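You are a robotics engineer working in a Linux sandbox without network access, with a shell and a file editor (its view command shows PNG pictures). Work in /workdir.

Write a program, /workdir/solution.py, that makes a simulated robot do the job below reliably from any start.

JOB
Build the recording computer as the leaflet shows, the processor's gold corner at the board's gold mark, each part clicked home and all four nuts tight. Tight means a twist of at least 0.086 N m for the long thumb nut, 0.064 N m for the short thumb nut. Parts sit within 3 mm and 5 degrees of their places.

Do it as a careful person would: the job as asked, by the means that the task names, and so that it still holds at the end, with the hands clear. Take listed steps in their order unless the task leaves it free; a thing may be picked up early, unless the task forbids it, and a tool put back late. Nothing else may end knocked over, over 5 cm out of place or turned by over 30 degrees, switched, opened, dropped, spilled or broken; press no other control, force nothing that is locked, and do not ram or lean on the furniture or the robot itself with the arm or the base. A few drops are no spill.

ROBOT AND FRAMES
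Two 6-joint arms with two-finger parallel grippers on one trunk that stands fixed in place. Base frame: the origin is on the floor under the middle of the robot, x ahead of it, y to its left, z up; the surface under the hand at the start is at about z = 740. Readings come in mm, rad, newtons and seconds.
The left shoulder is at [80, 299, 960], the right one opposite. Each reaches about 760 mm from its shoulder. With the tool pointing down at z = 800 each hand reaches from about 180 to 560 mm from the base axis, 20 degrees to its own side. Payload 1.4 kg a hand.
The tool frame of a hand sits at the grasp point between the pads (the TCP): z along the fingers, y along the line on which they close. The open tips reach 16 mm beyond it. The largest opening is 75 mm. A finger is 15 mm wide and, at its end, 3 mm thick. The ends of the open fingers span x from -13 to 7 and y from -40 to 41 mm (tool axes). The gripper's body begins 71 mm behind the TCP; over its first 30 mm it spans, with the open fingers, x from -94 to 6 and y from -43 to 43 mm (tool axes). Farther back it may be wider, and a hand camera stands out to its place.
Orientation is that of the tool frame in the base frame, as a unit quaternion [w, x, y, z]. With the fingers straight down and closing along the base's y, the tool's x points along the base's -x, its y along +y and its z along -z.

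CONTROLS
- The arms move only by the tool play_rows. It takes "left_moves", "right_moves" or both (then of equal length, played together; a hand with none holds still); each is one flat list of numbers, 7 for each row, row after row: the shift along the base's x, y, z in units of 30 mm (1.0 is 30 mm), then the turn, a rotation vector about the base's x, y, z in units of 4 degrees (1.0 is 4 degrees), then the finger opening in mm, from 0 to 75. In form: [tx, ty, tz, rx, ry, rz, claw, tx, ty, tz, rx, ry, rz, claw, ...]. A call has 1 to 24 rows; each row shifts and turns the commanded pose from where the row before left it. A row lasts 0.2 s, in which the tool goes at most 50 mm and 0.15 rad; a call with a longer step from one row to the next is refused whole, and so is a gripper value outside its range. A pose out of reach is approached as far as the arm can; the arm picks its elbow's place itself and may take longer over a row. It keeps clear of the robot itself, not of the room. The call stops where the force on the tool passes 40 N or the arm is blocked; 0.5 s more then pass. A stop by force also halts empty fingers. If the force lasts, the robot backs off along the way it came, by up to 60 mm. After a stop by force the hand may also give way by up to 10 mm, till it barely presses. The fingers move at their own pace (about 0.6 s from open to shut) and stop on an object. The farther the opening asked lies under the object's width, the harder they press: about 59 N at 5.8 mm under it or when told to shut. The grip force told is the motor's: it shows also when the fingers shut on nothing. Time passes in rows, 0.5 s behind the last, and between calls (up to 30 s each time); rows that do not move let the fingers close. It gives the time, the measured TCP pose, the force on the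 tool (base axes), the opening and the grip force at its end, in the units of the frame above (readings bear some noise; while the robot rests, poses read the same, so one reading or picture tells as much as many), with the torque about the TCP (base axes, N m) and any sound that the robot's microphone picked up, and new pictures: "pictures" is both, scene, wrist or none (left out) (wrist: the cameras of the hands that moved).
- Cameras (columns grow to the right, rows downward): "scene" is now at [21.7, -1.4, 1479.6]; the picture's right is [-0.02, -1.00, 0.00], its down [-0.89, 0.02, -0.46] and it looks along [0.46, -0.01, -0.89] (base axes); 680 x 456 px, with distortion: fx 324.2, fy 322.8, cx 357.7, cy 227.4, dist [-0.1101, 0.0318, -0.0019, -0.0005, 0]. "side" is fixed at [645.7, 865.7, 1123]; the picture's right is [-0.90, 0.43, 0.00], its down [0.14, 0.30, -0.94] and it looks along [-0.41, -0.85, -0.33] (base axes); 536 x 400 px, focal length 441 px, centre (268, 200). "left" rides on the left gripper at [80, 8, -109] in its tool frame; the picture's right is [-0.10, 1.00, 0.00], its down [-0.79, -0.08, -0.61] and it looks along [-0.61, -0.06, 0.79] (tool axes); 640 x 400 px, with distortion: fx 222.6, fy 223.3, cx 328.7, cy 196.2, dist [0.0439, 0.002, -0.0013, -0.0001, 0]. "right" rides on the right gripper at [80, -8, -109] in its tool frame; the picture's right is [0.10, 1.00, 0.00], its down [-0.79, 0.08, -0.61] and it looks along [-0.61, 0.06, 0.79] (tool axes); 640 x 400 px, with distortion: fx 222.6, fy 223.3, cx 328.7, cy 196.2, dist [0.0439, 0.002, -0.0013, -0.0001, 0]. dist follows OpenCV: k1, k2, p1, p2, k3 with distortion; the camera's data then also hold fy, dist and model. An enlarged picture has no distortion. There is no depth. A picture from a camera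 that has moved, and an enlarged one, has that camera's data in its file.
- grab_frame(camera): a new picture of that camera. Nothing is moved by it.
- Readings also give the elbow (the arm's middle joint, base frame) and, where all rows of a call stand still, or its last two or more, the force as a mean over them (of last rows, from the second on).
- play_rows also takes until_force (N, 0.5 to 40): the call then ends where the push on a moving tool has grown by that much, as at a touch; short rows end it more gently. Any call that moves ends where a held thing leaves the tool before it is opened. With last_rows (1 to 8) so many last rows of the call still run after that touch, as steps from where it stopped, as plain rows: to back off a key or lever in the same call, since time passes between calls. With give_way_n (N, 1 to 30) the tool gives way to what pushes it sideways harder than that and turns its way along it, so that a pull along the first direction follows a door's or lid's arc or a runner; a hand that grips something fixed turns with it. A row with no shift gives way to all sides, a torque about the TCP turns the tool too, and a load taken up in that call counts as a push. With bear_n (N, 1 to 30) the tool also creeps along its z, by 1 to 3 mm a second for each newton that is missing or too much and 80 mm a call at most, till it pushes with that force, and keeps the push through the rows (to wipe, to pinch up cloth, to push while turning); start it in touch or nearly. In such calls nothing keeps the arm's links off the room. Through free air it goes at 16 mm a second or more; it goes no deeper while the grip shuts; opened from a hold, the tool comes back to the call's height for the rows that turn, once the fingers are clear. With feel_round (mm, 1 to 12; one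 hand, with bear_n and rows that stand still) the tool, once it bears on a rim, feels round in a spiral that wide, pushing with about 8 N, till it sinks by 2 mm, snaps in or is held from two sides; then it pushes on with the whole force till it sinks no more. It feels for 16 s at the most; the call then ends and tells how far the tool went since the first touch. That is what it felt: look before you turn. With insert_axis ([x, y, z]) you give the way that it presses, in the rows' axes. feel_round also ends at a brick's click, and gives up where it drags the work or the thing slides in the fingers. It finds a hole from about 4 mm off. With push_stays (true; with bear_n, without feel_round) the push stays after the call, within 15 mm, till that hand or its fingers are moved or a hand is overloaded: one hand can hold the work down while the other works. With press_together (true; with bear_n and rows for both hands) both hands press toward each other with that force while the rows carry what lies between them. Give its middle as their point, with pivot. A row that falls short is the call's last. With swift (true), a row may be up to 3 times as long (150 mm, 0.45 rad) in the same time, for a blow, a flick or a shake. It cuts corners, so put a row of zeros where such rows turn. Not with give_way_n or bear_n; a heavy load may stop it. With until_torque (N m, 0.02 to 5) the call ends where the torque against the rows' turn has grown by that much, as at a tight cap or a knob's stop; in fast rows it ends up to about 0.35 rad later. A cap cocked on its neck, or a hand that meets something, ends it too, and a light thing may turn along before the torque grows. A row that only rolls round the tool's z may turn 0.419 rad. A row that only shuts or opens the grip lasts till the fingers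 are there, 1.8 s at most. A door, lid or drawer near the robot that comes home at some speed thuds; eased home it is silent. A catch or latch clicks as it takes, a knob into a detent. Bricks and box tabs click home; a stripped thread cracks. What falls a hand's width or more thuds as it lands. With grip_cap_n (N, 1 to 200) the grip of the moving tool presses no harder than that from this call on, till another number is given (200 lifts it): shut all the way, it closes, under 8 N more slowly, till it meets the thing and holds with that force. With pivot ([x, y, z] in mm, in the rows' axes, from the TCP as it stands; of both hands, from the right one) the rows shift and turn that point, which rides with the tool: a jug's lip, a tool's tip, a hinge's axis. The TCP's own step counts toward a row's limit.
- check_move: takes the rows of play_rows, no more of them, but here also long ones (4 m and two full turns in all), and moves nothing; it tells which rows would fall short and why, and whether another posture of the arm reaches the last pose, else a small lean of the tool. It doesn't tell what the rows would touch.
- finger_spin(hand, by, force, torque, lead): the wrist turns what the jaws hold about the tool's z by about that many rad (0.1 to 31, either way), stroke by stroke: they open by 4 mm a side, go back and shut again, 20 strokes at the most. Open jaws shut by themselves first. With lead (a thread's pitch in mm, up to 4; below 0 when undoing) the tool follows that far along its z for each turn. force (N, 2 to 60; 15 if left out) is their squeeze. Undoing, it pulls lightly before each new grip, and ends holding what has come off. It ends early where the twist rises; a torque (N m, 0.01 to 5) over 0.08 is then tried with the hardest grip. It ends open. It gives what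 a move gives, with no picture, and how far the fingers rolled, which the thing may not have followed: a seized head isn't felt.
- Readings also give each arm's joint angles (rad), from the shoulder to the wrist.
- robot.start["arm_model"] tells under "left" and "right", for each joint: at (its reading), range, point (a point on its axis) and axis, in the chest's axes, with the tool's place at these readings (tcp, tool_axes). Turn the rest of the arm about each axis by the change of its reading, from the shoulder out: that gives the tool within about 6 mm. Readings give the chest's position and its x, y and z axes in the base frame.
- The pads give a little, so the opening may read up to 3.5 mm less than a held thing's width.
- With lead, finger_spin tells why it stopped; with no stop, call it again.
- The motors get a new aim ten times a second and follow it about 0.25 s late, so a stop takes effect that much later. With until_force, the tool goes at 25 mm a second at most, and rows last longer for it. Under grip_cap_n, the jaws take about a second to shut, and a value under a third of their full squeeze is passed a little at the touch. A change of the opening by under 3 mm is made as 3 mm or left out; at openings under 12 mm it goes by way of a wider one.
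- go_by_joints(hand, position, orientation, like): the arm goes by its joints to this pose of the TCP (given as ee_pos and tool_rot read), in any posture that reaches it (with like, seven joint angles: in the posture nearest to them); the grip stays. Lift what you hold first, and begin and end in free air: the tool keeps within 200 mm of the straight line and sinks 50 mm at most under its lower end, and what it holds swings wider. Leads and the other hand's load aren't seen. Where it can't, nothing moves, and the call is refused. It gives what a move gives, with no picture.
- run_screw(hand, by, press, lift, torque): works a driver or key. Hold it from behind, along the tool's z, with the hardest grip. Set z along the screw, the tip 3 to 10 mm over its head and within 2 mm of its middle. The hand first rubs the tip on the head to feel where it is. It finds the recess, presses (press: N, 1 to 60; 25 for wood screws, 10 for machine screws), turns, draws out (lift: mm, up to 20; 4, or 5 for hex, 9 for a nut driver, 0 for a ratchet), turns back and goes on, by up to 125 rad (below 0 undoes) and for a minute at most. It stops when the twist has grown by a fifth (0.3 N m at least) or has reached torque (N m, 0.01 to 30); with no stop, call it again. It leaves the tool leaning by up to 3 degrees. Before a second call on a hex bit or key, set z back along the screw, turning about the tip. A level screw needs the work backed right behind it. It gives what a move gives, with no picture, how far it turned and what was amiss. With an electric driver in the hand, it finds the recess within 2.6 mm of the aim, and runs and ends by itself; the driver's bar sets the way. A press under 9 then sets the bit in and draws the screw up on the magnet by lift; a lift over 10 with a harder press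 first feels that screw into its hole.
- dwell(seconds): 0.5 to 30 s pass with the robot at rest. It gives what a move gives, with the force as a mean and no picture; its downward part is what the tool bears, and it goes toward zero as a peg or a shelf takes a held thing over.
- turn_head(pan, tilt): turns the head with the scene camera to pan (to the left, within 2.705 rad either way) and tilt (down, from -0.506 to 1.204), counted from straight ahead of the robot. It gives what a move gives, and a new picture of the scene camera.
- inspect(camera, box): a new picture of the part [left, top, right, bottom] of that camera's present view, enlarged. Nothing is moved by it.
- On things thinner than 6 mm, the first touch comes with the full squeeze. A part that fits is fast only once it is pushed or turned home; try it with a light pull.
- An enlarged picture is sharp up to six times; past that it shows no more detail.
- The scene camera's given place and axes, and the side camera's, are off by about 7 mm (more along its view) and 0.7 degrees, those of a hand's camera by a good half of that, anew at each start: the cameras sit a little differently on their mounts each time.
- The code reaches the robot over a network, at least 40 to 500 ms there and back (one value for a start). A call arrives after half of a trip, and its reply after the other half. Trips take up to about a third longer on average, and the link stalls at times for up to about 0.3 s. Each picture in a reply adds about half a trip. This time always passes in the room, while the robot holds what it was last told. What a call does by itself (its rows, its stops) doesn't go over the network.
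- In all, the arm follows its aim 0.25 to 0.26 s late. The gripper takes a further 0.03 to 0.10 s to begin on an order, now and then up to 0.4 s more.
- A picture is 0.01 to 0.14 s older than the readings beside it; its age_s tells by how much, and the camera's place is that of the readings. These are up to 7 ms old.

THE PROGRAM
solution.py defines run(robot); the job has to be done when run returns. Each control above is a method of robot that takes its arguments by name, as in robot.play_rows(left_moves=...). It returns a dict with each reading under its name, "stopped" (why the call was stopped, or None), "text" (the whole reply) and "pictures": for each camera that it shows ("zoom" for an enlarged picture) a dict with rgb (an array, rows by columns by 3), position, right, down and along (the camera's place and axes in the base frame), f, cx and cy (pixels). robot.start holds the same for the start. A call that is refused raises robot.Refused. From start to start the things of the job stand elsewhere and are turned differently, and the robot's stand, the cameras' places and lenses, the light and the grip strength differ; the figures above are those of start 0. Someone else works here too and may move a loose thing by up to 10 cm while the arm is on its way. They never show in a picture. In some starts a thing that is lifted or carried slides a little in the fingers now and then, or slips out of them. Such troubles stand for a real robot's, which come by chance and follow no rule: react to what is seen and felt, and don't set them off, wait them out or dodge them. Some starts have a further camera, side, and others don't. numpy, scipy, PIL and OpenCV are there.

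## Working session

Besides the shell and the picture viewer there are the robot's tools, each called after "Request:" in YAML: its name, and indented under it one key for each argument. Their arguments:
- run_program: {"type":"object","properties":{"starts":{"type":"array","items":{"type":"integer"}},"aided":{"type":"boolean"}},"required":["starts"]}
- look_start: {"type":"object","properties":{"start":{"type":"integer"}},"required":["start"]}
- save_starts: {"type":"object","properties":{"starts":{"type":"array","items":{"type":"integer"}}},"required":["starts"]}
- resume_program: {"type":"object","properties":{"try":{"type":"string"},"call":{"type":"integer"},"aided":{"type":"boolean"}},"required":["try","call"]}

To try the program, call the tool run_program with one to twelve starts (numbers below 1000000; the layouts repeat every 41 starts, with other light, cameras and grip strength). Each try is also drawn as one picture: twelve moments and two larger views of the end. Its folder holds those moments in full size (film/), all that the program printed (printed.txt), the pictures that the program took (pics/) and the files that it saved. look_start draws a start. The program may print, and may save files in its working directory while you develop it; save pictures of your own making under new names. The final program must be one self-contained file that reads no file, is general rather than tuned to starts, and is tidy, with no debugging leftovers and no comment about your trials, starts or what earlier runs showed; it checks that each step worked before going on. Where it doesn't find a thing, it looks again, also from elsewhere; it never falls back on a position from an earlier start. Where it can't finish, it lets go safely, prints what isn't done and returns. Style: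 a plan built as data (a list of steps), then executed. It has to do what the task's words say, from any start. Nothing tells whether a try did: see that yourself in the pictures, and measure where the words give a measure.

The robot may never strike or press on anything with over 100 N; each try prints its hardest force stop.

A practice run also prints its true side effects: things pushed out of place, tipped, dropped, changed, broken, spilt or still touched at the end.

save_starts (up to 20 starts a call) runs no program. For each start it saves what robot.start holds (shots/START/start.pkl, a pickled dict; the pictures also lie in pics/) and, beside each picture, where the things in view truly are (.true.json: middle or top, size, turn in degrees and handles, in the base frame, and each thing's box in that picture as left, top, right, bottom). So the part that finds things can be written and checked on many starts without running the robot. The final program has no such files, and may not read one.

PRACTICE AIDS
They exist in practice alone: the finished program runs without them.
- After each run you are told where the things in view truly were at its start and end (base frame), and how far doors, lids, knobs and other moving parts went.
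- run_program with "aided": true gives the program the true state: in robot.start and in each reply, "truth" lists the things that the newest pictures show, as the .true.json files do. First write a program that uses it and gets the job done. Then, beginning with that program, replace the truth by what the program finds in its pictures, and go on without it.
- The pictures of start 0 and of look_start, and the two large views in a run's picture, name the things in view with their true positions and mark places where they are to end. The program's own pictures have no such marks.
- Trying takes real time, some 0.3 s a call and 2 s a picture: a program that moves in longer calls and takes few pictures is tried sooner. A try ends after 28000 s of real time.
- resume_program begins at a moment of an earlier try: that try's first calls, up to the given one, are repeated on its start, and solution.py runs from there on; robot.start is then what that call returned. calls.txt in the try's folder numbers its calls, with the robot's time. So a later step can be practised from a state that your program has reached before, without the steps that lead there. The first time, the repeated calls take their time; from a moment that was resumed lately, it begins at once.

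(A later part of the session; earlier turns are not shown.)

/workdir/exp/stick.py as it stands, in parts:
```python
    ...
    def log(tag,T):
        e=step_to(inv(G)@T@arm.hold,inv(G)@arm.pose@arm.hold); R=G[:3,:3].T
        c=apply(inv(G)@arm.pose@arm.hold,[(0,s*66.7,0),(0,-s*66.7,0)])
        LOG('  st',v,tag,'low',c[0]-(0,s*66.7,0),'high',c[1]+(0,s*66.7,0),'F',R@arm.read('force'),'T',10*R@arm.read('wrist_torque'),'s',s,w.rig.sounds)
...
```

```bash
cd /workdir; cat src/f_bench.py; cat src/b_models.py
```

```text
from e_arm import *

HEAD = {"pan": 0.03, "tilt": 1.08}
WIDE_VIEW = [80, 0, 560, 300]
SEEN = 0.45         # the share of its edges that has to be found for a thing to count as seen


# ---------------------------------------------------------------- what is known of the table

class Bench:
    """The things on the table and the looks by which they are kept track of. The head's camera sets the world's axes."""

    def __init__(self, rig, kinds):
        self.rig = rig
        self.kinds = kinds
        self.things = []
        self.ghosts = []            # bodies that a close look showed not to be there
        self.head = self.frame = self.rim = self.table_chart = self.board_chart = None

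    def bodies(self, *but):
        return [thing.body for thing in self.things if thing not in but]

    def missing(self):
        return list((Counter(self.kinds) - Counter(thing.kind for thing in self.things)).elements())

    def on_table(self, points, margin):
        """Which points lie among the things that stood on the table, and so surely over it."""
        return (points[:, :2] @ self.rim[:, :2].T + self.rim[:, 2]).max(1) < -margin

    def move_frame(self, pose):
        self.frame.pose = self.board_chart.frame = flat(*pose[:2, 3], yaw_of(pose))
        for thing in self.things:
            if thing.seat is not None:
                thing.pose = self.frame.pose @ thing.seat

    def holder(self):
        return next((arm for arm in self.rig.arms if arm.held), None)

    def head_view(self, points):
        """An enlarged picture of these points by the head's camera."""
        shot = self.rig.inspect("scene", self.rig.lenses["scene"].box(apply(inv(self.head), points), 2))
        screens = [body for arm in self.rig.arms for body in arm.bodies(arm.pose, arm.width)] + [(TRUNK, np.eye(4))]
        return Picture(shot["rgb"], shot["f"], (shot["cx"], shot["cy"]), self.head, screens)

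    def follow_frame(self):
        """Makes sure that the frame lies where it did, or follows it if it has slid."""
        frame = self.frame
        pose, share, _ = fit(FRAME.shape, frame.pose, [self.head_view(frame.surround(0))], self.bodies(frame),
                             spread((0.01, 0.01, 2), (5, 5, 0.02)), (6, 3, 1.5, 1))
        LOG("  frame %.2f" % share, ST(frame.pose, pose))
        if share < 0.6 * SEEN:
            raise Astray("the frame has moved")
        if np.dot(apart(pose, frame.pose), (1, 2.5)) > 0.7:
            self.move_frame(pose)

    def panorama(self):
        """The whole table at the head camera's sharpest."""
        lens = self.rig.lenses["scene"]
        grid = np.array(list(itertools.product(np.arange(150, 781, 30), np.arange(-660, 721, 30), (TABLE, TABLE + 60))))
        pixels = lens.pixels(apply(inv(self.head), grid))
        pixels = pixels[((pixels > 0) & (pixels < lens.size)).all(1)]
        width, height = (math.ceil(v / 6) for v in lens.size)
        tiles = []
        for top in range(int(pixels[:, 1].min()), int(pixels[:, 1].max()) - 8, height - 6):
            columns = pixels[(pixels[:, 1] >= top) & (pixels[:, 1] < top + height), 0]
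            count = math.ceil((np.ptp(columns) - 8) / (width - 8))
            for left in np.linspace(columns.min(), columns.max() - width, count).astype(int).tolist():
                shot = self.rig.inspect("scene", [left, top, left + width, top + height])
                tiles.append(Picture(shot["rgb"], shot["f"], (shot["cx"], shot["cy"]), self.head))
        whole = mosaic(tiles)
        whole.screens = [(TRUNK, np.eye(4))]
        return whole

    def first_view(self):
        """Turns the head to the table, finds the frame and levels the world's axes by it."""
        self.head = camera_pose(self.rig.call("turn_head", **HEAD)["pictures"]["scene"])
        self.rig.call("dwell", seconds=2)
        picture = self.panorama()
        found = Finder(picture, []).find(FRAME)
        if not found:
            raise Trouble("the frame is not to be seen")
        self.frame = Thing(FRAME, flat(*found.pose[:2, 3], yaw_of(found.pose)), Rest(-Z, 8.6, 0.1, 0.2))
        self.head = picture.pose = self.frame.pose @ inv(found.pose) @ self.head
        self.board_chart = Chart([picture], self.frame.pose, pm(122), pm(122), BOARD_TOP, 0.5, 16)
        return picture

    def later_view(self):
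        """Looks again, and finds the frame again."""
        picture = self.panorama()
        found = Finder(picture, []).near(FRAME, self.frame.middle, 200, [self.frame.rest])
        if found and found.score > 0.35:
            self.move_frame(found.pose)
        return picture

    def survey(self):
        """Finds all loose things anew with the head's camera and charts the table."""
        picture = self.later_view() if self.frame else self.first_view()
        fixed = [thing for thing in self.things[1:] if thing.seat is not None or any(arm.held is thing for arm in self.rig.arms)
                 or thing.kind in self.kinds and TRUNK.hides(picture.eye, thing.middle[None])[0]]
        fixed = [self.frame] + fixed
        former, self.things = [thing for thing in self.things if thing not in fixed], list(fixed)
        finder = Finder(picture, self.bodies(), self.ghosts)
        x = max(self.frame.pose[0, 3] + 280, 640)
        foot = finder.find(LEAFLET_FOOT, [np.array([x, 0, TABLE])], 220, 0.3)
        self.things.append(Thing(LEAFLET, foot.pose if foot else flat(x - 40, 0, 0), LEAFLET.rests[0]))
        finder.bodies.append(self.things[-1].body)
        parts = finder.parts(self.missing(), former)
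        self.things += parts + finder.furniture(self.frame, parts, former)
        if self.rim is None:
            feet = [thing.middle[None] for thing in self.things] + [apply(self.frame.pose, FRAME.shape.corners[0] * 0.9)]
            self.rim = ConvexHull(np.vstack(feet)[:, :2]).equations
        self.table_chart = Chart([picture], np.eye(4), (130, 860), (-700, 760), TABLE, 1.0, 36)
        self.table_chart.forget(picture, self.bodies() + picture.screens)
        LOG("survey", [(t.kind.name, round(t.score, 2)) for t in self.things if 0 < t.score < 0.6], "missing", [k.name for k in self.missing()])
        SHOT(picture.cut(np.array([[160, -560, 740], [160, 600, 740], [760, 620, 740], [760, -550, 740]]), 1.0), self.bodies(), "survey")

    def look(self, arm, box=WIDE_VIEW):
        """A picture by a hand's camera; it also tells the arm where it truly is."""
        picture = arm.picture(box)
        J = arm.calibration.slopes(arm.calibration.state, arm.mount @ shift(z=250))[3:]
        doubt = np.sqrt(np.trace(J @ arm.calibration.cover @ J.T))
        for reach in sorted({float(np.clip(3 * doubt, 5, 40)), 40.0}):
            picture.pose = arm.pose @ arm.mount
            count, cover = locate(picture, [self.table_chart, self.board_chart], self.bodies(), reach, 4, 15)
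            before = arm.pose  # dev
            placed = count >= (25 if reach > 12 else 10) and arm.calibration.observe(
                arm.mount, picture.pose, 2 * cover + np.linalg.inv(spread(0.04, 0.15)))
            LOG("  look", arm.hand, round(doubt, 1), round(reach), count, placed, ST(before, arm.pose))
            if placed:
                break
        arm.update()
        picture.pose, picture.screens = arm.pose @ arm.mount, finger_bodies(arm.pose, arm.width)
        return picture

    def sight(self, arm, thing, mm):
        """Fits a resting thing, known to about so many mm, to a close-up; True if it is there."""
        picture = arm.close_up(thing.surround(2 * mm + 4))
        rests = [rest for rest in thing.kind.rests if thing.kind.folds == 0 and (rest.down == thing.rest.down).all()]
        tries = []
        for rest in rests if thing.rest in rests else [thing.rest]:
            way = thing.middle - thing.eye
            other = Thing(thing.kind, shift(*way * (rest.height - thing.rest.height) / way[2]) @ thing.pose, rest)
            prior = other.slack(np.degrees(mm / thing.kind.shape.ball()[1]), mm)
            guess = other.settled() if rest.mm < 2 else other.pose
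            pose, share = recognise([picture], thing.kind.shape, guess, self.bodies(thing), prior)
            tries.append((share - 0.04 * apart(guess, pose)[0] / mm, share, pose, rest))
        _, share, pose, rest = max(tries, key=lambda entry: entry[0])
        LOG("  sight", thing.kind.name, [(round(t[0], 2), round(t[1], 2)) for t in tries], rest.height, ST(thing.pose, pose))
        SHOT(picture, [(thing.kind.shape, pose)], "sight")
        if share > SEEN:
            thing.pose, thing.rest, thing.eye = pose, rest, picture.eye
        return share > SEEN

    def sight_held(self, arm, giver, guess, mm):
        """The pose of the thing in the giver's hand, as the other arm sees it."""
        thing = giver.held
        picture = arm.close_up(thing.surround(2 * mm + 4, guess))
        picture.screens += hand_bodies(guess @ inv(giver.hold), giver.width)
        pose, share = recognise([picture], thing.kind.shape, guess, [], spread_in(arm.pose @ shift(z=30), guess, 0.4 * mm, mm))
        LOG("  sight held %.2f" % share, ST(guess, pose))
        SHOT(picture, [(thing.kind.shape, pose)], "air")
        if share < SEEN:
            raise Trouble(f"the {thing.kind.name} is not to be made out in the other hand")
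        return pose

    def seek(self, picture, thing):
        """Looks for a thing round its last place; it is struck off if it is not found."""
        finder = Finder(picture, self.bodies(thing))
        found = finder.find(thing.kind, [finder.behind(thing.middle)], 45) or finder.find(thing.kind, least=0.55)
        LOG("  seek", thing.kind.name, found and (round(found.score, 2), ST(thing.pose, found.pose)))
        SHOT(picture, [(found or thing).body], "seek")
        if not found:
            self.ghosts.append(thing.body)
        self.things.remove(thing)
        self.things += [found] if found else []
        return found

    def check_hold(self, arm, pictures):
        """Fits the held thing to pictures, as it was taken or as it may have slipped."""
        thing, tool = arm.held, arm.pose
        shape, others = thing.kind.shape, self.bodies(thing)
        taken, doubt, width = arm.grasped
        guess = tool @ taken

        def slack(degrees, mm):
            return spread_in(tool @ shift(z=10), guess, (0.4, degrees, 0.4), (mm, 0.25, mm))

        pose, share, _ = fit(shape, thing.pose, pictures, others, slack(0.7 * doubt, doubt), (1.2, 0.7), guess)
        slipped, better = recognise(pictures, shape, guess, others, slack(4, 3))
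        if better < 1.2 * SEEN:
            slipped, better = max((slipped, better), recognise(pictures, shape, guess, others, slack(12, 7)), key=lambda entry: entry[1])
        LOG("  hold %.2f %.2f" % (share, better), ST(taken, inv(tool) @ pose), ST(taken, inv(tool) @ slipped), "SLIP" if better > share + 0.05 else "")
        if better > share + 0.05:
            pose, share, arm.grasped = slipped, better, (inv(tool) @ slipped, 1.0, width)
        arm.hold = inv(tool) @ pose
        arm.update()
        for picture in pictures: SHOT(picture, [thing.body, self.frame.body], "hold")  # dev
        if share < 0.7 * SEEN:
            raise Trouble(f"the {thing.kind.name} is not to be made out in the hand")

    def views(self, arm, points):
        """Close-ups of a spot on the frame by the hand and the head, and the frame's pose as that hand sees it."""
        wide, close, head = self.look(arm), arm.close_up(points), self.head_view(points)
        pose, share, _ = fit(FRAME.shape, self.frame.pose, [wide, close], self.bodies(self.frame),
                             spread((0.1, 0.1, 0.5), (1, 1, 0.3)), (2, 1, 0.6))
        LOG("  views %.2f" % share, ST(self.frame.pose, pose))
        if share < 0.6 * SEEN:
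            raise Astray("the frame has moved")
        head.pose = pose @ inv(self.frame.pose) @ self.head
        return [close, head], pose

    def measure(self, arm, thing, seat, degrees, mm):
        """The pose, relative to its seat, of a part that has been let go on the frame; None if it is not there."""
        pictures, frame = self.views(arm, thing.surround(10))
        guess = frame @ inv(self.frame.pose) @ thing.pose
        pose, share = recognise(pictures, thing.kind.shape, guess, self.bodies(thing), spread(degrees, mm))
        LOG("  measure %.2f" % share, ST(frame @ seat, pose))
        for picture in pictures: SHOT(picture, [(thing.kind.shape, pose)], "measure")  # dev
        return inv(frame @ seat) @ pose if share > 0.8 * SEEN else None
from a_geometry import *


# ---------------------------------------------------------------- the robot's own shapes

def pm(half, middle=0.0):
    return middle - half, middle + half


def finger_shape(side):
    """One finger, its inner face at y = 0."""
    shape = Shape(3.0)
    levels = ((16, -5, 3), (3, -17, 5.1), (-11, -33, 7.6), (-35, -72, 17), (-60, -100, 22))
    for pair in zip(levels, levels[1:]):
        shape.solid([(x, y, z) for z, back, thick in pair
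                     for x, y in ((6.3, 0), (back, 0), (6.3, side * thick), (back, side * 0.6 * thick))])
    return shape


def finger_outline(opening):
    """The edges of both fingers that the hand's camera sees."""
    shape = Shape(1.0)
    outer = ((3.06, 14.4), (4.93, 3.9), (6.5, -5.1), (7.6, -11.1), (10.06, -17.1), (13.4, -25.1))
    inner = ((6.3, 16), (-4.6, 16), (-7.7, 12.9), (-16.7, 2.9), (-23, -7.1))
    for side in (1, -1):
        y = side * opening / 2
        for chain in ([(6.3, y + side * t, z) for t, z in outer], [(x, y, z) for x, z in inner]):
            for a, b in zip(chain, chain[1:]):
                shape.line(a, b)
        shape.line((6.3, y + side * 0.4, 16), (6.3, y + side * 2.4, 16), 4)
    return shape


FINGERS = {side: finger_shape(side) for side in (1, -1)}
PALM = (Shape(8.0).box((-96, 8), pm(44), (-87, -58)).rod(-44, 0, 34, (-200, -85)).box((-85, 5), pm(40), (-280, -195))
        .box((-20, 70), pm(14), (-135, -115)).box((62, 100), pm(26), (-140, -104)))
FOREARM_SHAPE = Shape(15.0).rod(0, 0, 48, (-35, 280))
TRUNK = Shape(15.0).box((-100, 165), pm(432), (798, 866)).box((-100, 115), pm(250), (600, 800))
TABLE_TOP = Shape(400.0).box((0, 1200), pm(1000), (TABLE - 200, TABLE))


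def finger_bodies(tool, opening):
    return [(shape, tool @ shift(y=side * opening / 2)) for side, shape in FINGERS.items()]


def hand_bodies(tool, opening):
    return finger_bodies(tool, opening) + [(PALM, tool)]


# ---------------------------------------------------------------- the frame with its board; z = 0 is the table

BOARD_TOP = 26.4
MEMORY_SLOTS = [(x, 41.8) for x in (-82, 82, -104, 104)]
STUDS = [(x, 50) for x in (-52, 52)]
POSTS = [(-141, -58.2), (-141, -103.1)]
BAYS = [(145, 30), (173, 30)]


def frame_shape():
    shape = Shape(4.0).box((-156, 192), pm(130), (8.6, 12.6), foot=0.3).box(pm(122), pm(122), (24.8, BOARD_TOP), foot=0.3)

    def socket(xs, ys, top):
        shape.box(xs, ys, (BOARD_TOP, top), foot=0.5)

    for x, y in MEMORY_SLOTS:
        socket(pm(3.47, x), pm(71, y), 32.4)
    socket((-110.5, -19.5), pm(4.04, -58), 37.4)
    socket((-110.5, -83), pm(4.04, -103), 37.4)
    socket(pm(14, 82), pm(14, -82), 31.4)
    socket(pm(23.5), pm(23.5, 50), 31.4)
    for x, y in itertools.product((-18.5, 18.5), (31.5, 68.5)):
        shape.box(pm(5, x), pm(5, y), (31.4, 34.4), 0, 0, 0)
    for x, y in STUDS:
        shape.rod(x, y, 3.6, (BOARD_TOP, 40), 0.3, 0.3, 0).rod(x, y, 2, (40, 57), 0.3, 0.3, 0)
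    for x, y in POSTS:
        shape.rod(x, y, 4.6, (12.6, 91.3), 0.5, 0.3, 0).rod(x, y, 2, (91.3, 102), 0.5, 0.3, 0)
    for x, y in BAYS:
        shape.box(pm(8.1, x), pm(39.8, y), (12.6, 32.6))
    shape.box(pm(42), (84, 106), (BOARD_TOP, 37), 0, 0, 0)
    shape.paint("green", (-60, 60), (-115, -15), BOARD_TOP).paint("green", (-68, -30), (20, 80), BOARD_TOP, 3)
    return shape.paint("grey", (128, 186), (-124, -50), 12.6).paint("grey", (-152, -130), (-30, 124), 12.6)


# ---------------------------------------------------------------- the parts; z = 0 is a part's lowest point

def processor_shape():
    shape = Shape(1.5).box(pm(20), pm(20), (0, 2), sides=0, foot=0.5).box(pm(19.1), pm(19.1), (2, 6.2), foot=0.3)
    shape.line((-5.1, -19.1, 6.2), (-19.1, -5.1, 6.2), 3)
    shape.dots("gold", [(x - 17, y - 17, 6.2) for x in (0, 2, 4, 6) for y in (0, 2, 4, 6) if x + y < 8])
    return shape.paint("grey", (-5, 16), (-5, 16), 6.2)


def heat_sink_shape():
    shape = Shape().box(pm(60), pm(9), (4, 7), sides=0, foot=0.3).box(pm(28), pm(28), (7, 36.1), top=0.3)
    shape.box(pm(28), pm(28), (36.1, 41.1), foot=0).rect(pm(25.3), pm(25.3), 41.1).box(pm(18), pm(18), (0, 4), 0, 0, 0)
    for x in (-52, 52):
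        shape.ring(x, 0, 7, 2.7).paint("grey", pm(4, 0.8 * x), pm(6), 7, 3)
    return shape.paint("grey", pm(23), pm(23), 41.1)


def fan_shape():
    shape = Shape().box(pm(25), pm(25), (0, 20)).ring(0, 0, 20, 23.4, 0.5)
    shape.dots("blue", [(r * np.cos(a), r * np.sin(a), 20) for r in (12, 16, 19) for a in np.arange(16) * PI / 8])
    return shape.dots("grey", [(x, y, 20) for x in (-22, 22) for y in (-22, 22)] + [(0, 0, 20)])


def chip_cooler_shape():
    shape = Shape(2.0).box(pm(18), pm(18), (5.4, 21)).box(pm(10), pm(10), (0, 5.4), 0, 0, 0)
    return shape.paint("purple", pm(16), pm(16), 21, 7)


def nut_shape(height, colour):
    shape = Shape(1.5).rod(0, 0, 10, (height - 12, height), 1, 0.5, 0.4).rod(0, 0, 5.5, (0, height - 12), 0, 0.4, 0.5)
    shape.ring(0, 0, height, 2.25, 1.5).ring(0, 0, 0, 2.25, 1.5)
    around = [(np.cos(a), np.sin(a)) for a in np.arange(12) * PI / 6]
    rings = ((7, height), (4.5, height), (4, 0), (10, height - 6), (5.5, 0.5 * (height - 12)), (8, height - 12))
    return shape.dots(colour, [(r * c, r * s, z) for r, z in rings for c, s in around])


def memory_shape():
    shape = Shape(3.0).box(pm(3.3), pm(65.2), (6.8, 38.8)).box(pm(0.8), pm(66.7), (0, 6.8), 0, 0.3, 0.3)
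    shape.rect(pm(2.4), pm(60), 39).paint("grey", 0, pm(56), 39, 12)
    for x, ys in itertools.product((-3.3, 3.3), ((-61, -25), (25, 61))):
        shape.paint("red", x, ys, (16, 35), 4)
    return shape


def card_shape(length, tongue):
    """A card; x = 0 at the hole in its tab, y = 0 in its board."""
    shape = Shape(3.0).box((-7.8, 14.5), pm(8), (62.2, 63), 2, 0, 0).ring(0, 0, 63, 3).box((14.1, 15), (-14, 6.2), (9, 63))
    return shape.box((15, length), pm(0.8), (9.2, 61.4), foot=0.7).box((32.7, tongue), pm(0.8), (0, 9.2), 0, 1, 1)


def graphics_shape():
    shape = card_shape(165, 119.3).box((43, 157), (-15.8, -0.8), (11, 58.5), 0.7, 0.7, 0.7)
    shape.paint("grey", (25, 158), 0.8, (15, 55), 7).paint("grey", (48, 152), -15.8, (15, 55), 7)
    return shape.paint("grey", (48, 152), (-12, -4), 58.5)


def sound_shape():
    shape = card_shape(127.6, 55.8).box((55.1, 118.4), (-11.5, -0.8), (14, 56.4), 0.6, 0.6, 0.6)
    shape.box((15, 29), (-10.9, -0.8), (13, 54), 0.4, 0.4, 0.4)
    shape.paint("blue", (25, 122), 0.8, (15, 55), 7).paint("blue", (58, 114), -11.5, (18, 51), 6)
    return shape.paint("blue", (58, 114), (-9, -3), 56.4)


def drive_shape():
    shape = Shape(3.0).box(pm(3.5), pm(35), (0, 100), foot=0.5)
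    shape.loop([(-3.55, y, z) for y, z in ((-27.6, 39.5), (27.6, 39.5), (27.6, 88.5), (-27.6, 88.5))])
    for y in (-1, 1):
        shape.paint("orange", -3.5, pm(1.5, 24.5 * y), (43, 85), 4).paint("grey", -3.5, 31.5 * y, (30, 95))
    return shape.paint("orange", -3.5, pm(22), (42, 45), 4).paint("grey", 0, pm(30), 100, 8)


# ---------------------------------------------------------------- what else stands on the table

def pin_board_shape():
    shape = Shape(4.0).box(pm(100), pm(22), (0, 10), foot=0.5)
    for x in (-75, -25, 25, 75):
        shape.rod(x, 0, 2, (10, 20), 0.2, 0, 0)
    return shape


def leaflet_shape(height):
    """The leaflet on its stand, up to a height."""
    lean = 0.27 * height
    shape = Shape(5.0).solid([(x, y, z) for y in pm(210) for x, z in ((0, 0), (lean, height), (2.2 * lean, 0))])
    shape.line((-0.2, -210, 1), (-0.2, 210, 1))
    for y in pm(210):
        shape.line((-0.2, y, 1), (lean - 0.2, y, height), 3)
    return shape.paint("grey", 1.2, pm(204), 5, 40)


# ---------------------------------------------------------------- kinds of things

@dataclass(eq=False)
class Rest:
    """A way to lie: the side that points down, the height of what bears it, and how far it may stray from both."""
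    down: np.ndarray
    height: float = 0.0
    degrees: float = 0.5
    mm: float = 0.5
    rare: bool = False
    level: tuple = (0, 0, 0)    # an axis about which it cannot lean


@dataclass(eq=False)
class Grasp:
    pose: np.ndarray            # of the tool, in the part's frame
    width: float
    cost: float


def pinch(axis, width, points, cost=0.0):
    """Grasps that close along an axis at one of the points, the best point first, with the fingers at any angle."""
    first = np.roll(axis, 1)
    for point, sign, angle in itertools.product(points, (1, -1), rad(np.arange(0, 360, 15))):
        way = apply(turn(axis * angle), first)
        pose = axes(np.cross(sign * axis, way), sign * axis, way, point) @ shift(-0.7, 0, -12)
        yield Grasp(pose, width, cost + norm(np.subtract(point, points[0])) / 40)


@dataclass(eq=False)
class Kind:
    name: str
    shape: Shape
    colour: str                 # what gives it away in a picture
    folds: int                  # how many turns about its z leave it the same; 0 if it is round
    rests: list
    pinches: list = ()

    def resting(self, rest, yaw):
        """Its pose in that rest, with its middle over the origin."""
        T = turn(Z * yaw) @ (turn(Y * PI) if rest.down[2] > 0.99 else swing(rest.down, -Z))
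        x, y, _ = apply(T, self.shape.ball()[0])
        return shift(-x, -y, TABLE + rest.height - apply(T, self.shape.wire)[:, 2].min()) @ T

    def likenesses(self):
        """The turns that leave it the same."""
        return np.array([turn(Z * a) for a in np.linspace(0, 2 * PI, self.folds or 24, endpoint=False)])

    def grasps(self):
        """Its grasps in which nothing but the pads touches it."""
        body = [(self.shape, np.eye(4))]
        return [grasp for entry in self.pinches for grasp in pinch(*entry)
                if clearance(finger_bodies(grasp.pose, grasp.width + 2), body, 1) > 0
                and clearance([(PALM, grasp.pose)], body, 6) > 5]


def block(name, length, width, height):
    return Kind(name, Shape(4.0).box(pm(length / 2), pm(width / 2), (0, height), foot=0.5), "", 2, [Rest(-Z)])


def tumbled(*downs):
    return [Rest(down, 0, 3, 3, True) for down in downs]


def nut_rests(side):
    return [Rest(down, height, degrees) for down, degrees in ((-Z, 0.5), (Z, 0.5), (side, 3)) for height in (0, 10)]


def upright(*heights):
    return [(0, 0, z) for z in heights]


CARD_RESTS = [Rest(-Z, 8, 2, level=Y)] + [Rest(side * Y, 0, 6, 6) for side in (1, -1)] + [
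    Rest(unit(side * Y + lean * Z), 3, 8, 6, True) for side in (1, -1) for lean in (0.3, -0.3)]

FRAME = Kind("frame", frame_shape(), "green", 1, [Rest(-Z, 8.6 + dz, 0.3, 15) for dz in (0, -14, 14)])
LEAFLET_FOOT = Kind("leaflet", leaflet_shape(60), "", 1, [Rest(-Z)])
LEAFLET = Kind("leaflet", leaflet_shape(320), "", 1, [Rest(-Z)])
PIN_BOARD = Kind("pin board", pin_board_shape(), "", 2, [Rest(-Z)])
MEMORY_RACK = block("memory rack", 132, 151, 14)
CARD_RACK = block("card rack", 170, 122, 16)
STAND = block("stand", 140, 90, 18)
PROCESSOR = Kind("processor", processor_shape(), "gold", 1, [Rest(-Z, 26), Rest(-Z, rare=True)] + tumbled(Z),
                 [(axis, 40, upright(4.5, 6, 7.5)) for axis in (X, Y)])
HEAT_SINK = Kind("heat sink", heat_sink_shape(), "grey", 2, [Rest(-Z)] + tumbled(Z, Y),
                 [(axis, 56, upright(26, 33)) for axis in (X, Y)])
LONG_NUT = Kind("long nut", nut_shape(46, "grey"), "", 0, nut_rests(unit(X - 0.132 * Z)), [(Y, 20, upright(39))])
FAN = Kind("fan", fan_shape(), "blue", 4, [Rest(-Z)] + tumbled(X), [(X, 50, upright(12, 15))])
MEMORY = Kind("memory stick", memory_shape(), "red", 2, [Rest(-Z, 6.5, 3, level=X)] + tumbled(X),
              [(X, 6.6, [(0, y, z) for y in (0, 14, 35, 55) for z in (26, 32)]), (Z, 39, [(0, 0, 19.5), (0, 35, 19.5)], 1)])
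CHIP_COOLER = Kind("chip cooler", chip_cooler_shape(), "purple", 4, [Rest(-Z)] + tumbled(X), [(X, 36, upright(12, 15))])
GRAPHICS = Kind("graphics card", graphics_shape(), "grey", 1, CARD_RESTS,
                [(Y, 16.6, [(x, -7.5, z) for x, z in ((76, 44), (60, 44), (95, 44), (120, 44), (145, 35))]),
                 (Z, 61.4, [(x, y, 30.7) for x in (90, 65, 112) for y in (0, -4)], 0.3),
                 (Z, 47.5, [(x, -8, 34.75) for x in (90, 65, 120)], 0.3)])
SOUND = Kind("sound card", sound_shape(), "blue", 1, CARD_RESTS,
             [(Y, 12.3, [(x, -5.35, z) for x, z in ((64, 44), (80, 44), (105, 44), (64, 26), (105, 26))]),
              (Y, 1.6, [(42, 0, z) for z in (50, 56, 18)]),
              (Z, 52.2, [(x, y, 35.3) for x in (70, 100) for y in (0, -4)], 0.3),
              (Z, 42.4, [(x, -7, 35.2) for x in (70, 100)], 0.3)])
SHORT_NUT = Kind("short nut", nut_shape(17, "gold"), "gold", 0, nut_rests(X), [(Y, 20, upright(10, 12.5))])
DRIVE = Kind("drive", drive_shape(), "orange", 1, [Rest(-Z, 5, 2, level=X)] + tumbled(X, -X),
             [(X, 7, [(0, 0, 80), (0, 0, 90), (0, 20, 80), (0, -20, 80), (0, 20, 50), (0, -20, 50), (0, 0, 20)]),
              (Y, 70, upright(80, 92, 62, 45), 1.0)])
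```

```bash
cd /workdir; grep -vE "^ *(look|travel)" runs/032_start0/log.txt | sed -n 1,140p | cut -c1-190
```

```text
survey [] missing [] @27/8 cpu15
===== click in memory stick 1 @52/67 cpu20
route 1.7 ['l4', 'l0'] @52/67 cpu23
  sight memory stick [((0.78), (0.79))] 6.5 [-1.2 -0.0 0.2|-1.7 -0.9 0.4]
  sight memory stick [((0.75), (0.78))] 6.5 [-0.4 0.1 -0.0|0.9 -0.2 -0.0]
 grip left 6.1 6.6 F [-6.9  0.9  0.4] [-0.1 0.2 0.4|-0.0 0.4 -0.2] @66/91 cpu24
  hold 0.81 0.83 [0.0 -0.0 0.0|-0.0 0.1 -0.0] [0.0 0.1 -0.0|0.1 0.1 -0.6]
  frame 0.77 [0.0 -0.0 -0.0|0.2 0.1 0.0]
  views 0.79 [-0.1 0.0 -0.0|0.1 -0.1 0.3]
  hold 0.75 0.80 [-0.0 0.0 -0.1|-0.0 0.1 -0.1] [-0.0 0.1 -0.2|0.2 0.2 -1.0]
  miss 10.82 [0.3 -0.1 0.2|-2.7 -1.2 25.8]
  views 0.76 [-0.1 -0.0 0.0|0.1 -0.2 0.2]
  hold 0.77 0.80 [-0.2 -0.0 -0.2|-0.1 0.2 -0.1] [-0.1 0.1 -0.2|0.1 0.2 -0.7]
  miss 2.05 [0.3 0.3 -0.0|-0.7 1.9 -0.3]
  st tilt over low [-0.3  2.3  7.6] high [ 0.2  2.2 13.5] F [1.1 1.8 0.6] T [-0.  -0.6  0.2] s -1
  st tilt down low [-0.5  3.1  2. ] high [0.1 2.9 8.3] F [ 1.  -0.4  0.2] T [ 0.4 -0.   0.1] s -1
  st tilt slide low [-0.7  1.   0.9] high [-0.5  0.8  8.4] F [3.2 6.3 0.9] T [-0.4  0.2 -0.1] s -1
  st tilt level low [0.  0.6 3.7] high [-0.3  0.6  5.5] F [-0.7 -2.4  5.7] T [ 0.1 -0.1 -0.1] s -1
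  st tilt end low [-0.1  0.9  3.2] high [-0.3  0.9  4.5] F [ 0.5 -6.2 11.8] T [4.5 0.1 0. ] s -1
RESULT tilt 3.8 tilt 1 @98/124 cpu27
  frame 0.77 [-0.0 0.0 -0.0|0.2 0.1 0.0]
  views 0.79 [-0.1 0.0 -0.0|0.0 -0.1 0.3]
  hold 0.79 0.80 [0.0 0.3 -0.0|0.2 -0.0 -0.6] [0.0 0.3 -0.1|0.3 -0.0 -0.8]
  miss 11.17 [0.1 0.3 0.2|-1.9 -0.6 27.1]
  views 0.76 [-0.1 -0.0 -0.0|0.2 -0.1 0.2]
  hold 0.80 0.79 [0.1 0.3 -0.1|0.2 -0.0 -0.6] [0.1 0.3 -0.1|0.3 -0.1 -0.8]
  miss 1.28 [0.1 0.1 -0.2|-0.6 0.9 0.4]
  st tilt4d over low [0.  2.4 7.8] high [ 0.2  2.1 16.9] F [-0.8 -4.5 -1.4] T [-0.2 -0.2 -0.3] s -1
  st tilt4d down low [-0.1  2.   2.9] high [ 0.2  1.7 11.7] F [0.2 0.8 0. ] T [ 0.2 -0.1  0.1] s -1
  st tilt4d dith low [1.1 3.4 2.5] high [ 0.8  3.1 11.7] F [-2.2 -5.  -2.1] T [-0.1  0.2 -0.6] s -1
  st tilt4d slide low [ 0.3 -0.3  2.6] high [-0.2 -0.7 13. ] F [1.9 3.8 0.9] T [ 0.   0.  -0.1] s -1
  st tilt4d level low [ 0.3 -0.5  4.8] high [ 0.2 -0.5  6.3] F [-0.  -1.2  4. ] T [0.1 0.2 0. ] s -1
  st tilt4d end low [-0.3  0.1  3.8] high [-0.1  0.1  4.8] F [-0.7 -3.8  9.1] T [-0.6  0.4  0.1] s -1
RESULT tilt4d 4.3 tilt 1 @122/151 cpu29
  frame 0.77 [-0.0 0.0 -0.0|0.2 0.1 0.0]
  views 0.79 [-0.1 0.0 -0.0|0.0 -0.1 0.3]
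  hold 0.80 0.80 [0.0 0.1 0.0|0.2 -0.0 -0.4] [0.0 0.2 0.0|0.2 -0.0 -0.5]
  miss 11.27 [0.1 0.1 0.3|0.5 -1.1 27.8]
  views 0.76 [-0.1 -0.0 -0.0|0.2 -0.1 0.2]
  hold 0.80 0.80 [-0.0 0.1 0.0|0.1 0.0 -0.2] [-0.0 0.1 0.0|0.2 0.0 -0.3]
  miss 1.60 [-0.0 -0.1 -0.5|-1.2 0.3 -0.7]
  st tiltd over low [0.1 2.1 8.5] high [ 0.4  1.9 14.4] F [ 0.9  1.4 -0.2] T [-0.1 -0.3 -0.4] s -1
  st tiltd down low [0.  2.7 2.3] high [0.4 2.5 8.8] F [ 0.8  3.  -0.6] T [-0.2 -0.6 -0.3] s -1
  st tiltd dith low [0.6 3.9 1.4] high [0.2 3.8 7.4] F [-1.5 -3.3 -0.9] T [ 0.2 -0.2  0.2] s -1
  st tiltd slide low [0.2 1.1 1.7] high [-0.4  0.9  8.6] F [ 1.1  3.7 -1.1] T [-0.  -0.5  0.1] s -1
  st tiltd level low [0.1 0.8 3.7] high [-0.4  0.8  5.5] F [-1.7 -6.4  6.6] T [ 4.6  0.2 -0.2] s -1
  st tiltd end low [-0.   1.1  3.5] high [-0.5  1.1  4.8] F [ 0.3 -5.7  9.6] T [4.8 0.5 0.1] s -1
RESULT tiltd 4.1 tilt 1 @153/183 cpu31
  frame 0.77 [-0.0 0.0 -0.0|0.2 0.1 0.0]
  views 0.79 [-0.1 0.0 -0.0|0.0 -0.1 0.2]
  hold 0.80 0.80 [0.1 0.7 0.0|0.3 -0.0 -0.3] [0.1 0.8 0.0|0.4 -0.1 -0.3]
  miss 11.48 [-0.0 0.6 -0.1|0.0 -0.8 28.0]
  views 0.76 [-0.1 -0.0 -0.0|0.2 -0.2 0.2]
  hold 0.80 0.80 [0.1 0.7 -0.0|0.3 -0.1 -0.2] [0.1 0.8 -0.0|0.4 -0.1 -0.2]
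  miss 1.35 [-0.1 0.2 -0.5|-1.0 -0.3 0.4]
  st dither down low [0.5 0.4 5.4] high [0.7 0.4 5.8] F [-0.9 -0.8  6.7] T [-0.7 -0.3 -0.6] s -1
  st dither dith low [0.7 0.5 3.4] high [-0.1  0.5  4.3] F [-1.4 -1.2  8.5] T [-0.4  0.   0.2] s -1
  st dither end low [0.8 0.8 2.8] high [0.  0.8 3.3] F [-0.9 -3.1 12.7] T [-0.3  0.2  0.2] s -1
RESULT dither 3.1 tilt 1 @174/204 cpu33
  press [ 0.1  0.  -3.5] [-2.1  1.4  7.9] [ 0.1 -0.3 -0.1] [-0.1 0.4 0.3|0.1 0.2 3.1]
  press [ 0.1  0.  -7. ] [-2.2  2.   9.9] [-0.3 -0.7  0.1] [-0.1 0.4 0.3|0.0 0.3 3.0]
  press [  0.1   0.  -10.5] [-1.9  0.6 13.4] [-0.6 -0.8  0. ] [-0.0 0.4 0.3|0.0 0.4 2.6]
  press [  0.1   0.  -14. ] [ 0.4  0.7 10. ] [-0.4  0.   0. ] [0.1 0.3 0.5|-0.4 0.5 0.0] heard: snap
  press [  0.1   0.  -17.5] [ 2.  -0.5 13.3] [ 0.3 -2.6  0.7] [0.3 0.2 0.4|-0.1 0.3 -0.8] heard: snap
PRESSED dither heard: snap @180/210 cpu33
  frame 0.77 [-0.0 0.0 -0.0|0.2 0.1 0.0]
  views 0.78 [-0.1 0.0 0.0|0.0 -0.1 0.2]
  measure 0.82 [0.1 0.2 0.3|-0.2 0.0 0.7]
===== click in memory stick 2 @186/212 cpu34
route 1.9 ['l15', 'l15'] @186/212 cpu37
  sight memory stick [((0.79), (0.79))] 6.5 [-1.2 0.0 0.2|-0.7 -1.1 0.2]
  sight memory stick [((0.76), (0.8))] 6.5 [0.3 -0.0 0.0|0.1 0.7 0.0]
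 grip left 6.1 6.6 F [-0.6 -0.6  1.5] [-0.0 0.2 0.1|0.5 -0.1 0.0] @196/228 cpu38
  hold 0.81 0.83 [0.1 -0.0 -0.1|-0.0 0.1 -0.0] [0.1 0.1 -0.1|-0.3 0.1 0.0]
  frame 0.77 [0.0 0.0 -0.0|0.2 0.1 0.0]
  views 0.75 [-0.1 0.1 -0.0|0.2 -0.1 -0.1]
  hold 0.84 0.84 [0.1 -0.0 -0.3|-0.0 0.1 -0.0] [0.0 -0.4 -0.2|-0.6 0.1 0.6]
  miss 11.21 [-0.1 0.1 0.0|-1.7 0.3 27.5]
  views 0.77 [-0.1 0.1 -0.0|0.1 -0.1 -0.1]
  hold 0.82 0.85 [0.0 -0.0 -0.1|-0.0 0.0 -0.0] [0.1 -1.9 -0.1|-0.8 0.0 -4.2]
  miss 0.31 [0.1 0.2 -0.1|-0.2 0.1 0.0]
  st tilt4d over low [-0.9  2.5  8.7] high [-0.   2.1 18.1] F [1.6 2.2 0.7] T [ 0.2  0.1 -0.4] s -1
  st tilt4d down low [-0.2  3.7  1.8] high [ 0.3  3.4 11.6] F [-5.1 -5.6 -0.5] T [ 0.3 -0.6  0.5] s -1
  st tilt4d dith low [-0.4  3.5  3.2] high [-0.2  3.1 12.6] F [-1.4 -2.2 -0.4] T [-0.3 -0.4 -0. ] s -1
  st tilt4d slide low [-0.2 -0.2  1.9] high [-0.6 -0.7 12.5] F [ 3.8  5.  -0.8] T [-0.3 -0.2  0.3] s -1
  st tilt4d level low [-0.  -0.3  3.7] high [ 0.5 -0.3  5.8] F [-1.9 -1.5  6.3] T [0.5 0.2 0. ] s -1
  st tilt4d end low [-0.9  0.5  3.5] high [-0.   0.5  4. ] F [-1.6 -2.8  8.3] T [ 0.5 -0.1  0.3] s -1
RESULT tilt4d 3.8 tilt 15 @218/256 cpu40
  frame 0.81 [-0.0 -0.0 -0.0|0.2 0.1 0.0]
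  views 0.74 [-0.1 0.1 -0.0|0.1 -0.1 -0.1]
  hold 0.85 0.85 [0.1 -0.3 -0.2|-0.4 0.0 0.3] [0.1 -0.3 -0.2|-0.5 0.1 0.5]
  miss 10.29 [-0.2 -0.3 0.1|0.5 -0.2 25.4]
  views 0.76 [-0.1 0.1 -0.1|0.2 0.0 -0.1]
  hold 0.84 0.85 [0.1 -0.2 -0.1|-0.5 0.0 0.4] [0.0 -1.0 0.1|-0.7 -0.1 -1.4]
  miss 0.91 [-0.2 -0.1 0.1|0.1 -0.7 1.1]
  st dither down low [-0.1 -0.6  5. ] high [ 0.  -0.6  5.4] F [1.5 1.8 4.4] T [ 0.7 -0.5 -0.6] s -1
  st dither dith low [ 0.  -0.6  5. ] high [ 0.3 -0.6  4.7] F [-1.6 -1.4  1.4] T [-0.6 -0.3 -0.5] s -1
  st dither end low [ 0.4 -0.6  4.3] high [ 0.6 -0.6  3.6] F [-3.1 -3.2  7.4] T [ 0.5 -0.   0.7] s -1
RESULT dither 3.9 tilt 15 @239/277 cpu42
  frame 0.80 [-0.0 -0.0 -0.0|0.2 0.1 0.0]
  views 0.74 [-0.1 0.1 0.0|0.2 -0.2 -0.1]
  hold 0.84 0.84 [0.0 -0.1 -0.1|-0.1 -0.0 0.2] [0.0 -0.1 -0.2|-0.1 -0.0 0.2]
  miss 10.80 [0.2 -0.3 -0.2|0.4 -0.1 26.6]
  views 0.78 [-0.1 0.1 -0.1|0.2 -0.1 -0.1]
  hold 0.83 0.85 [0.1 -0.1 -0.2|-0.2 -0.0 0.1] [-0.0 -1.6 0.0|-0.3 -0.1 -4.3]
  miss 1.02 [-0.3 -0.3 0.3|-0.5 0.3 0.3]
  st tilt over low [0.5 3.  7.4] high [ 0.3  2.9 13.6] F [ 0.1  0.6 -1.7] T [-0.3  0.8  0.1] s -1
  st tilt down low [0.6 1.7 3.1] high [0.2 1.6 8.7] F [-0.6 -0.4  0.2] T [ 0.2 -0.2  0. ] s -1
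  st tilt slide low [ 1.1 -0.3  2.2] high [ 0.6 -0.4  9. ] F [1.3 3.7 1. ] T [-0.1 -0.3  0.7] s -1
  st tilt level low [ 1.4 -0.8  3.9] high [ 1.3 -0.8  5.4] F [-2.8 -2.   4.6] T [0.5 0.1 0. ] s -1
  st tilt end low [0.1 0.3 2.8] high [0.4 0.3 3.5] F [-1.1 -1.7  7.3] T [ 1.3  0.6 -0.7] s -1
RESULT tilt 3.1 tilt 14 @271/308 cpu44
  frame 0.80 [0.0 -0.0 -0.0|0.2 0.1 0.0]
  views 0.73 [-0.1 0.0 -0.0|0.1 -0.1 -0.1]
  hold 0.86 0.85 [0.0 0.0 -0.0|0.0 0.0 0.0] [-0.0 -0.0 -0.0|0.0 0.0 0.1]
  miss 11.49 [0.2 -0.1 0.2|1.4 1.2 28.2]
  views 0.77 [-0.1 0.1 -0.0|0.2 -0.1 -0.1]
  hold 0.83 0.86 [0.0 -0.0 -0.0|0.0 0.0 -0.0] [-0.0 -1.4 0.1|-0.1 -0.1 -4.6]
  miss 0.47 [0.2 -0.1 0.2|0.1 0.0 0.9]
  st tilt over low [0.5 2.4 8.2] high [ 0.7  2.3 14.4] F [-0.2 -0.7  0.5] T [-0.1 -0.6 -0.2] s -1
  st tilt down low [0.3 3.5 1.5] high [0.6 3.3 7.8] F [-0.3  0.5  0.7] T [-0.3 -0.3 -0.1] s -1
  st tilt slide low [-0.1  2.5  1.6] high [0.1 2.3 8.7] F [ 2.3  2.7 -0.7] T [ 0.2 -0.6  0.5] s -1
  st tilt level low [0.4 0.4 3. ] high [0.7 0.4 5. ] F [-3.7 -4.4  5.5] T [ 4.2 -0.1  0.1] s -1
  st tilt end low [-0.3  1.1  2.6] high [0.2 1.1 4.1] F [-1.2 -4.8  9.2] T [4.9 0.6 0.3] s -1
RESULT tilt 3.4 tilt 14 @301/337 cpu46
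  press [ 0.9  0.  -3.5] [-0.3  4.3  5.9] [-0.7  2.6  0.3] [-0.2 0.6 -0.2|-0.6 0.0 3.5]
  press [ 0.9  0.6 -7. ] [ 3.1 -0.4  9.6] [-0.1  3.9  0.4] [-0.1 0.3 -0.3|-0.6 0.4 3.1]
  press [  0.9   0.6 -10.5] [-1.8  3.3 12.4] [-0.3  0.6  1.3] [-0.1 0.2 -0.3|-1.0 0.9 2.2]
  press [  0.9   0.8 -14. ] [-0.6  3.5 14.9] [-1.3  2.5  0.5] [0.2 0.4 -0.2|-0.9 0.6 0.9]
  press [  0.9   1.  -17.5] [ 0.2  1.9 16.3] [-1.2  3.6  0.2] [0.2 0.1 -0.2|-1.3 1.0 0.4]
  press [  0.9   1.  -21. ] [ 2.4 -0.6 20.4] [-1.   5.   0.4] [-0.1 -0.1 -0.2|-1.6 0.9 -0.7]
  press [  0.9   1.  -24.5] [ 2.9  0.5 21.6] [-0.6  4.   0.2] [0.1 0.1 -0.2|-2.1 1.7 -2.5]
  press [  0.9   1.  -28. ] [ 2.8 -0.5 25.1] [-0.9  1.9  0.2] [0.2 0.2 -0.2|-3.1 2.6 -3.7]
  press [  0.9   1.  -31.5] [-2.3  1.6 26.9] [-1.9 -3.6  0.6] [0.7 0.5 -0.2|-3.0 3.2 -5.2]
PRESSED tilt @311/346 cpu46
  frame 0.80 [0.0 -0.0 -0.0|0.2 0.1 0.0]
  views 0.76 [-0.1 0.1 -0.0|0.1 -0.1 -0.1]
  hold 0.72 0.83 [-0.0 0.7 -0.0|0.0 0.0 0.1] [-0.0 2.7 0.0|1.3 -0.0 -0.5] SLIP
  miss 12.95 [0.1 3.0 0.0|-3.3 0.3 27.9]
  views 0.76 [-0.1 0.1 -0.0|0.1 0.0 -0.1]
```

```bash
cd /workdir; cat > dev/t_st.py <<'E'
import re,sys,glob,numpy as np
run=sys.argv[1]
def vec(s): return np.array([float(x) for x in re.findall(r'-?\d+\.?\d*',s)])
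for d in sorted(glob.glob(f'/workdir/runs/{run}_start*'),key=lambda d:int(d.split('start')[1])):
    ph={}; out=''
    for l in open(d+'/log.txt'):
        if l.startswith('====='): print('--',d.split('_')[-1],l.split('@')[0][20:])
        m=re.match(r'  st (\w+) (\w+)( STOP)? low \[(.*?)\] high \[(.*?)\] F \[(.*?)\] T \[(.*?)\] s (-?1)',l)
        if m: ph[m[2]]=[vec(m[k]) for k in (4,5,6,7)]+[int(m[8])]
        if l.startswith('RESULT'):
            e=ph['end']; s=e[4]; v=l.split()[1]
            txt='%-7s'%v
            if 'slide' in ph: txt+=' dn h%.1f sl y%+.1f h%.1f'%(ph['down'][0][2],s*ph['slide'][0][1],ph['slide'][0][2])
            else: txt+=' '*21
            txt+=' | x %+.1f %+.1f y%+.1f h %.1f %.1f Fz %4.1f lever %+3.0f'%(e[0][0],e[1][0],s*e[0][1],e[0][2],e[1][2],e[2][2],s*e[3][0]*100/max(e[2][2],3))
            print(txt,'SNAP' if 'snap' in l else ''); ph={}
        if l.startswith('PRESSED'): print('        pressed','SNAP' if 'snap' in l else 'no')
E
python dev/t_st.py 032
```

```text
-- start0 y stick 1 
tilt    dn h2.0 sl y-1.0 h0.9 | x -0.1 -0.3 y-0.9 h 3.2 4.5 Fz 11.8 lever -38 
tilt4d  dn h2.9 sl y+0.3 h2.6 | x -0.3 -0.1 y-0.1 h 3.8 4.8 Fz  9.1 lever  +7 
tiltd   dn h2.3 sl y-1.1 h1.7 | x -0.0 -0.5 y-1.1 h 3.5 4.8 Fz  9.6 lever -50 
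dither                       | x +0.8 +0.0 y-0.8 h 2.8 3.3 Fz 12.7 lever  +2 
        pressed SNAP
-- start0 y stick 2 
tilt4d  dn h1.8 sl y+0.2 h1.9 | x -0.9 -0.0 y-0.5 h 3.5 4.0 Fz  8.3 lever  -6 
dither                       | x +0.4 +0.6 y+0.6 h 4.3 3.6 Fz  7.4 lever  -7 
tilt    dn h3.1 sl y+0.3 h2.2 | x +0.1 +0.4 y-0.3 h 2.8 3.5 Fz  7.3 lever -18 
tilt    dn h1.5 sl y-2.5 h1.6 | x -0.3 +0.2 y-1.1 h 2.6 4.1 Fz  9.2 lever -53 
        pressed no
tilt    dn h1.8 sl y+0.4 h1.8 | x -0.2 +0.5 y-0.4 h 2.6 3.9 Fz  8.4 lever  -4 
        pressed SNAP
-- start0 y stick 3 Traceback (most recent call last):
  File "/workdir/dev/t_st.py", line 11, in <module>
    e=ph['end']; s=e[4]; v=l.split()[1]
      ~~^^^^^^^
KeyError: 'end'
```

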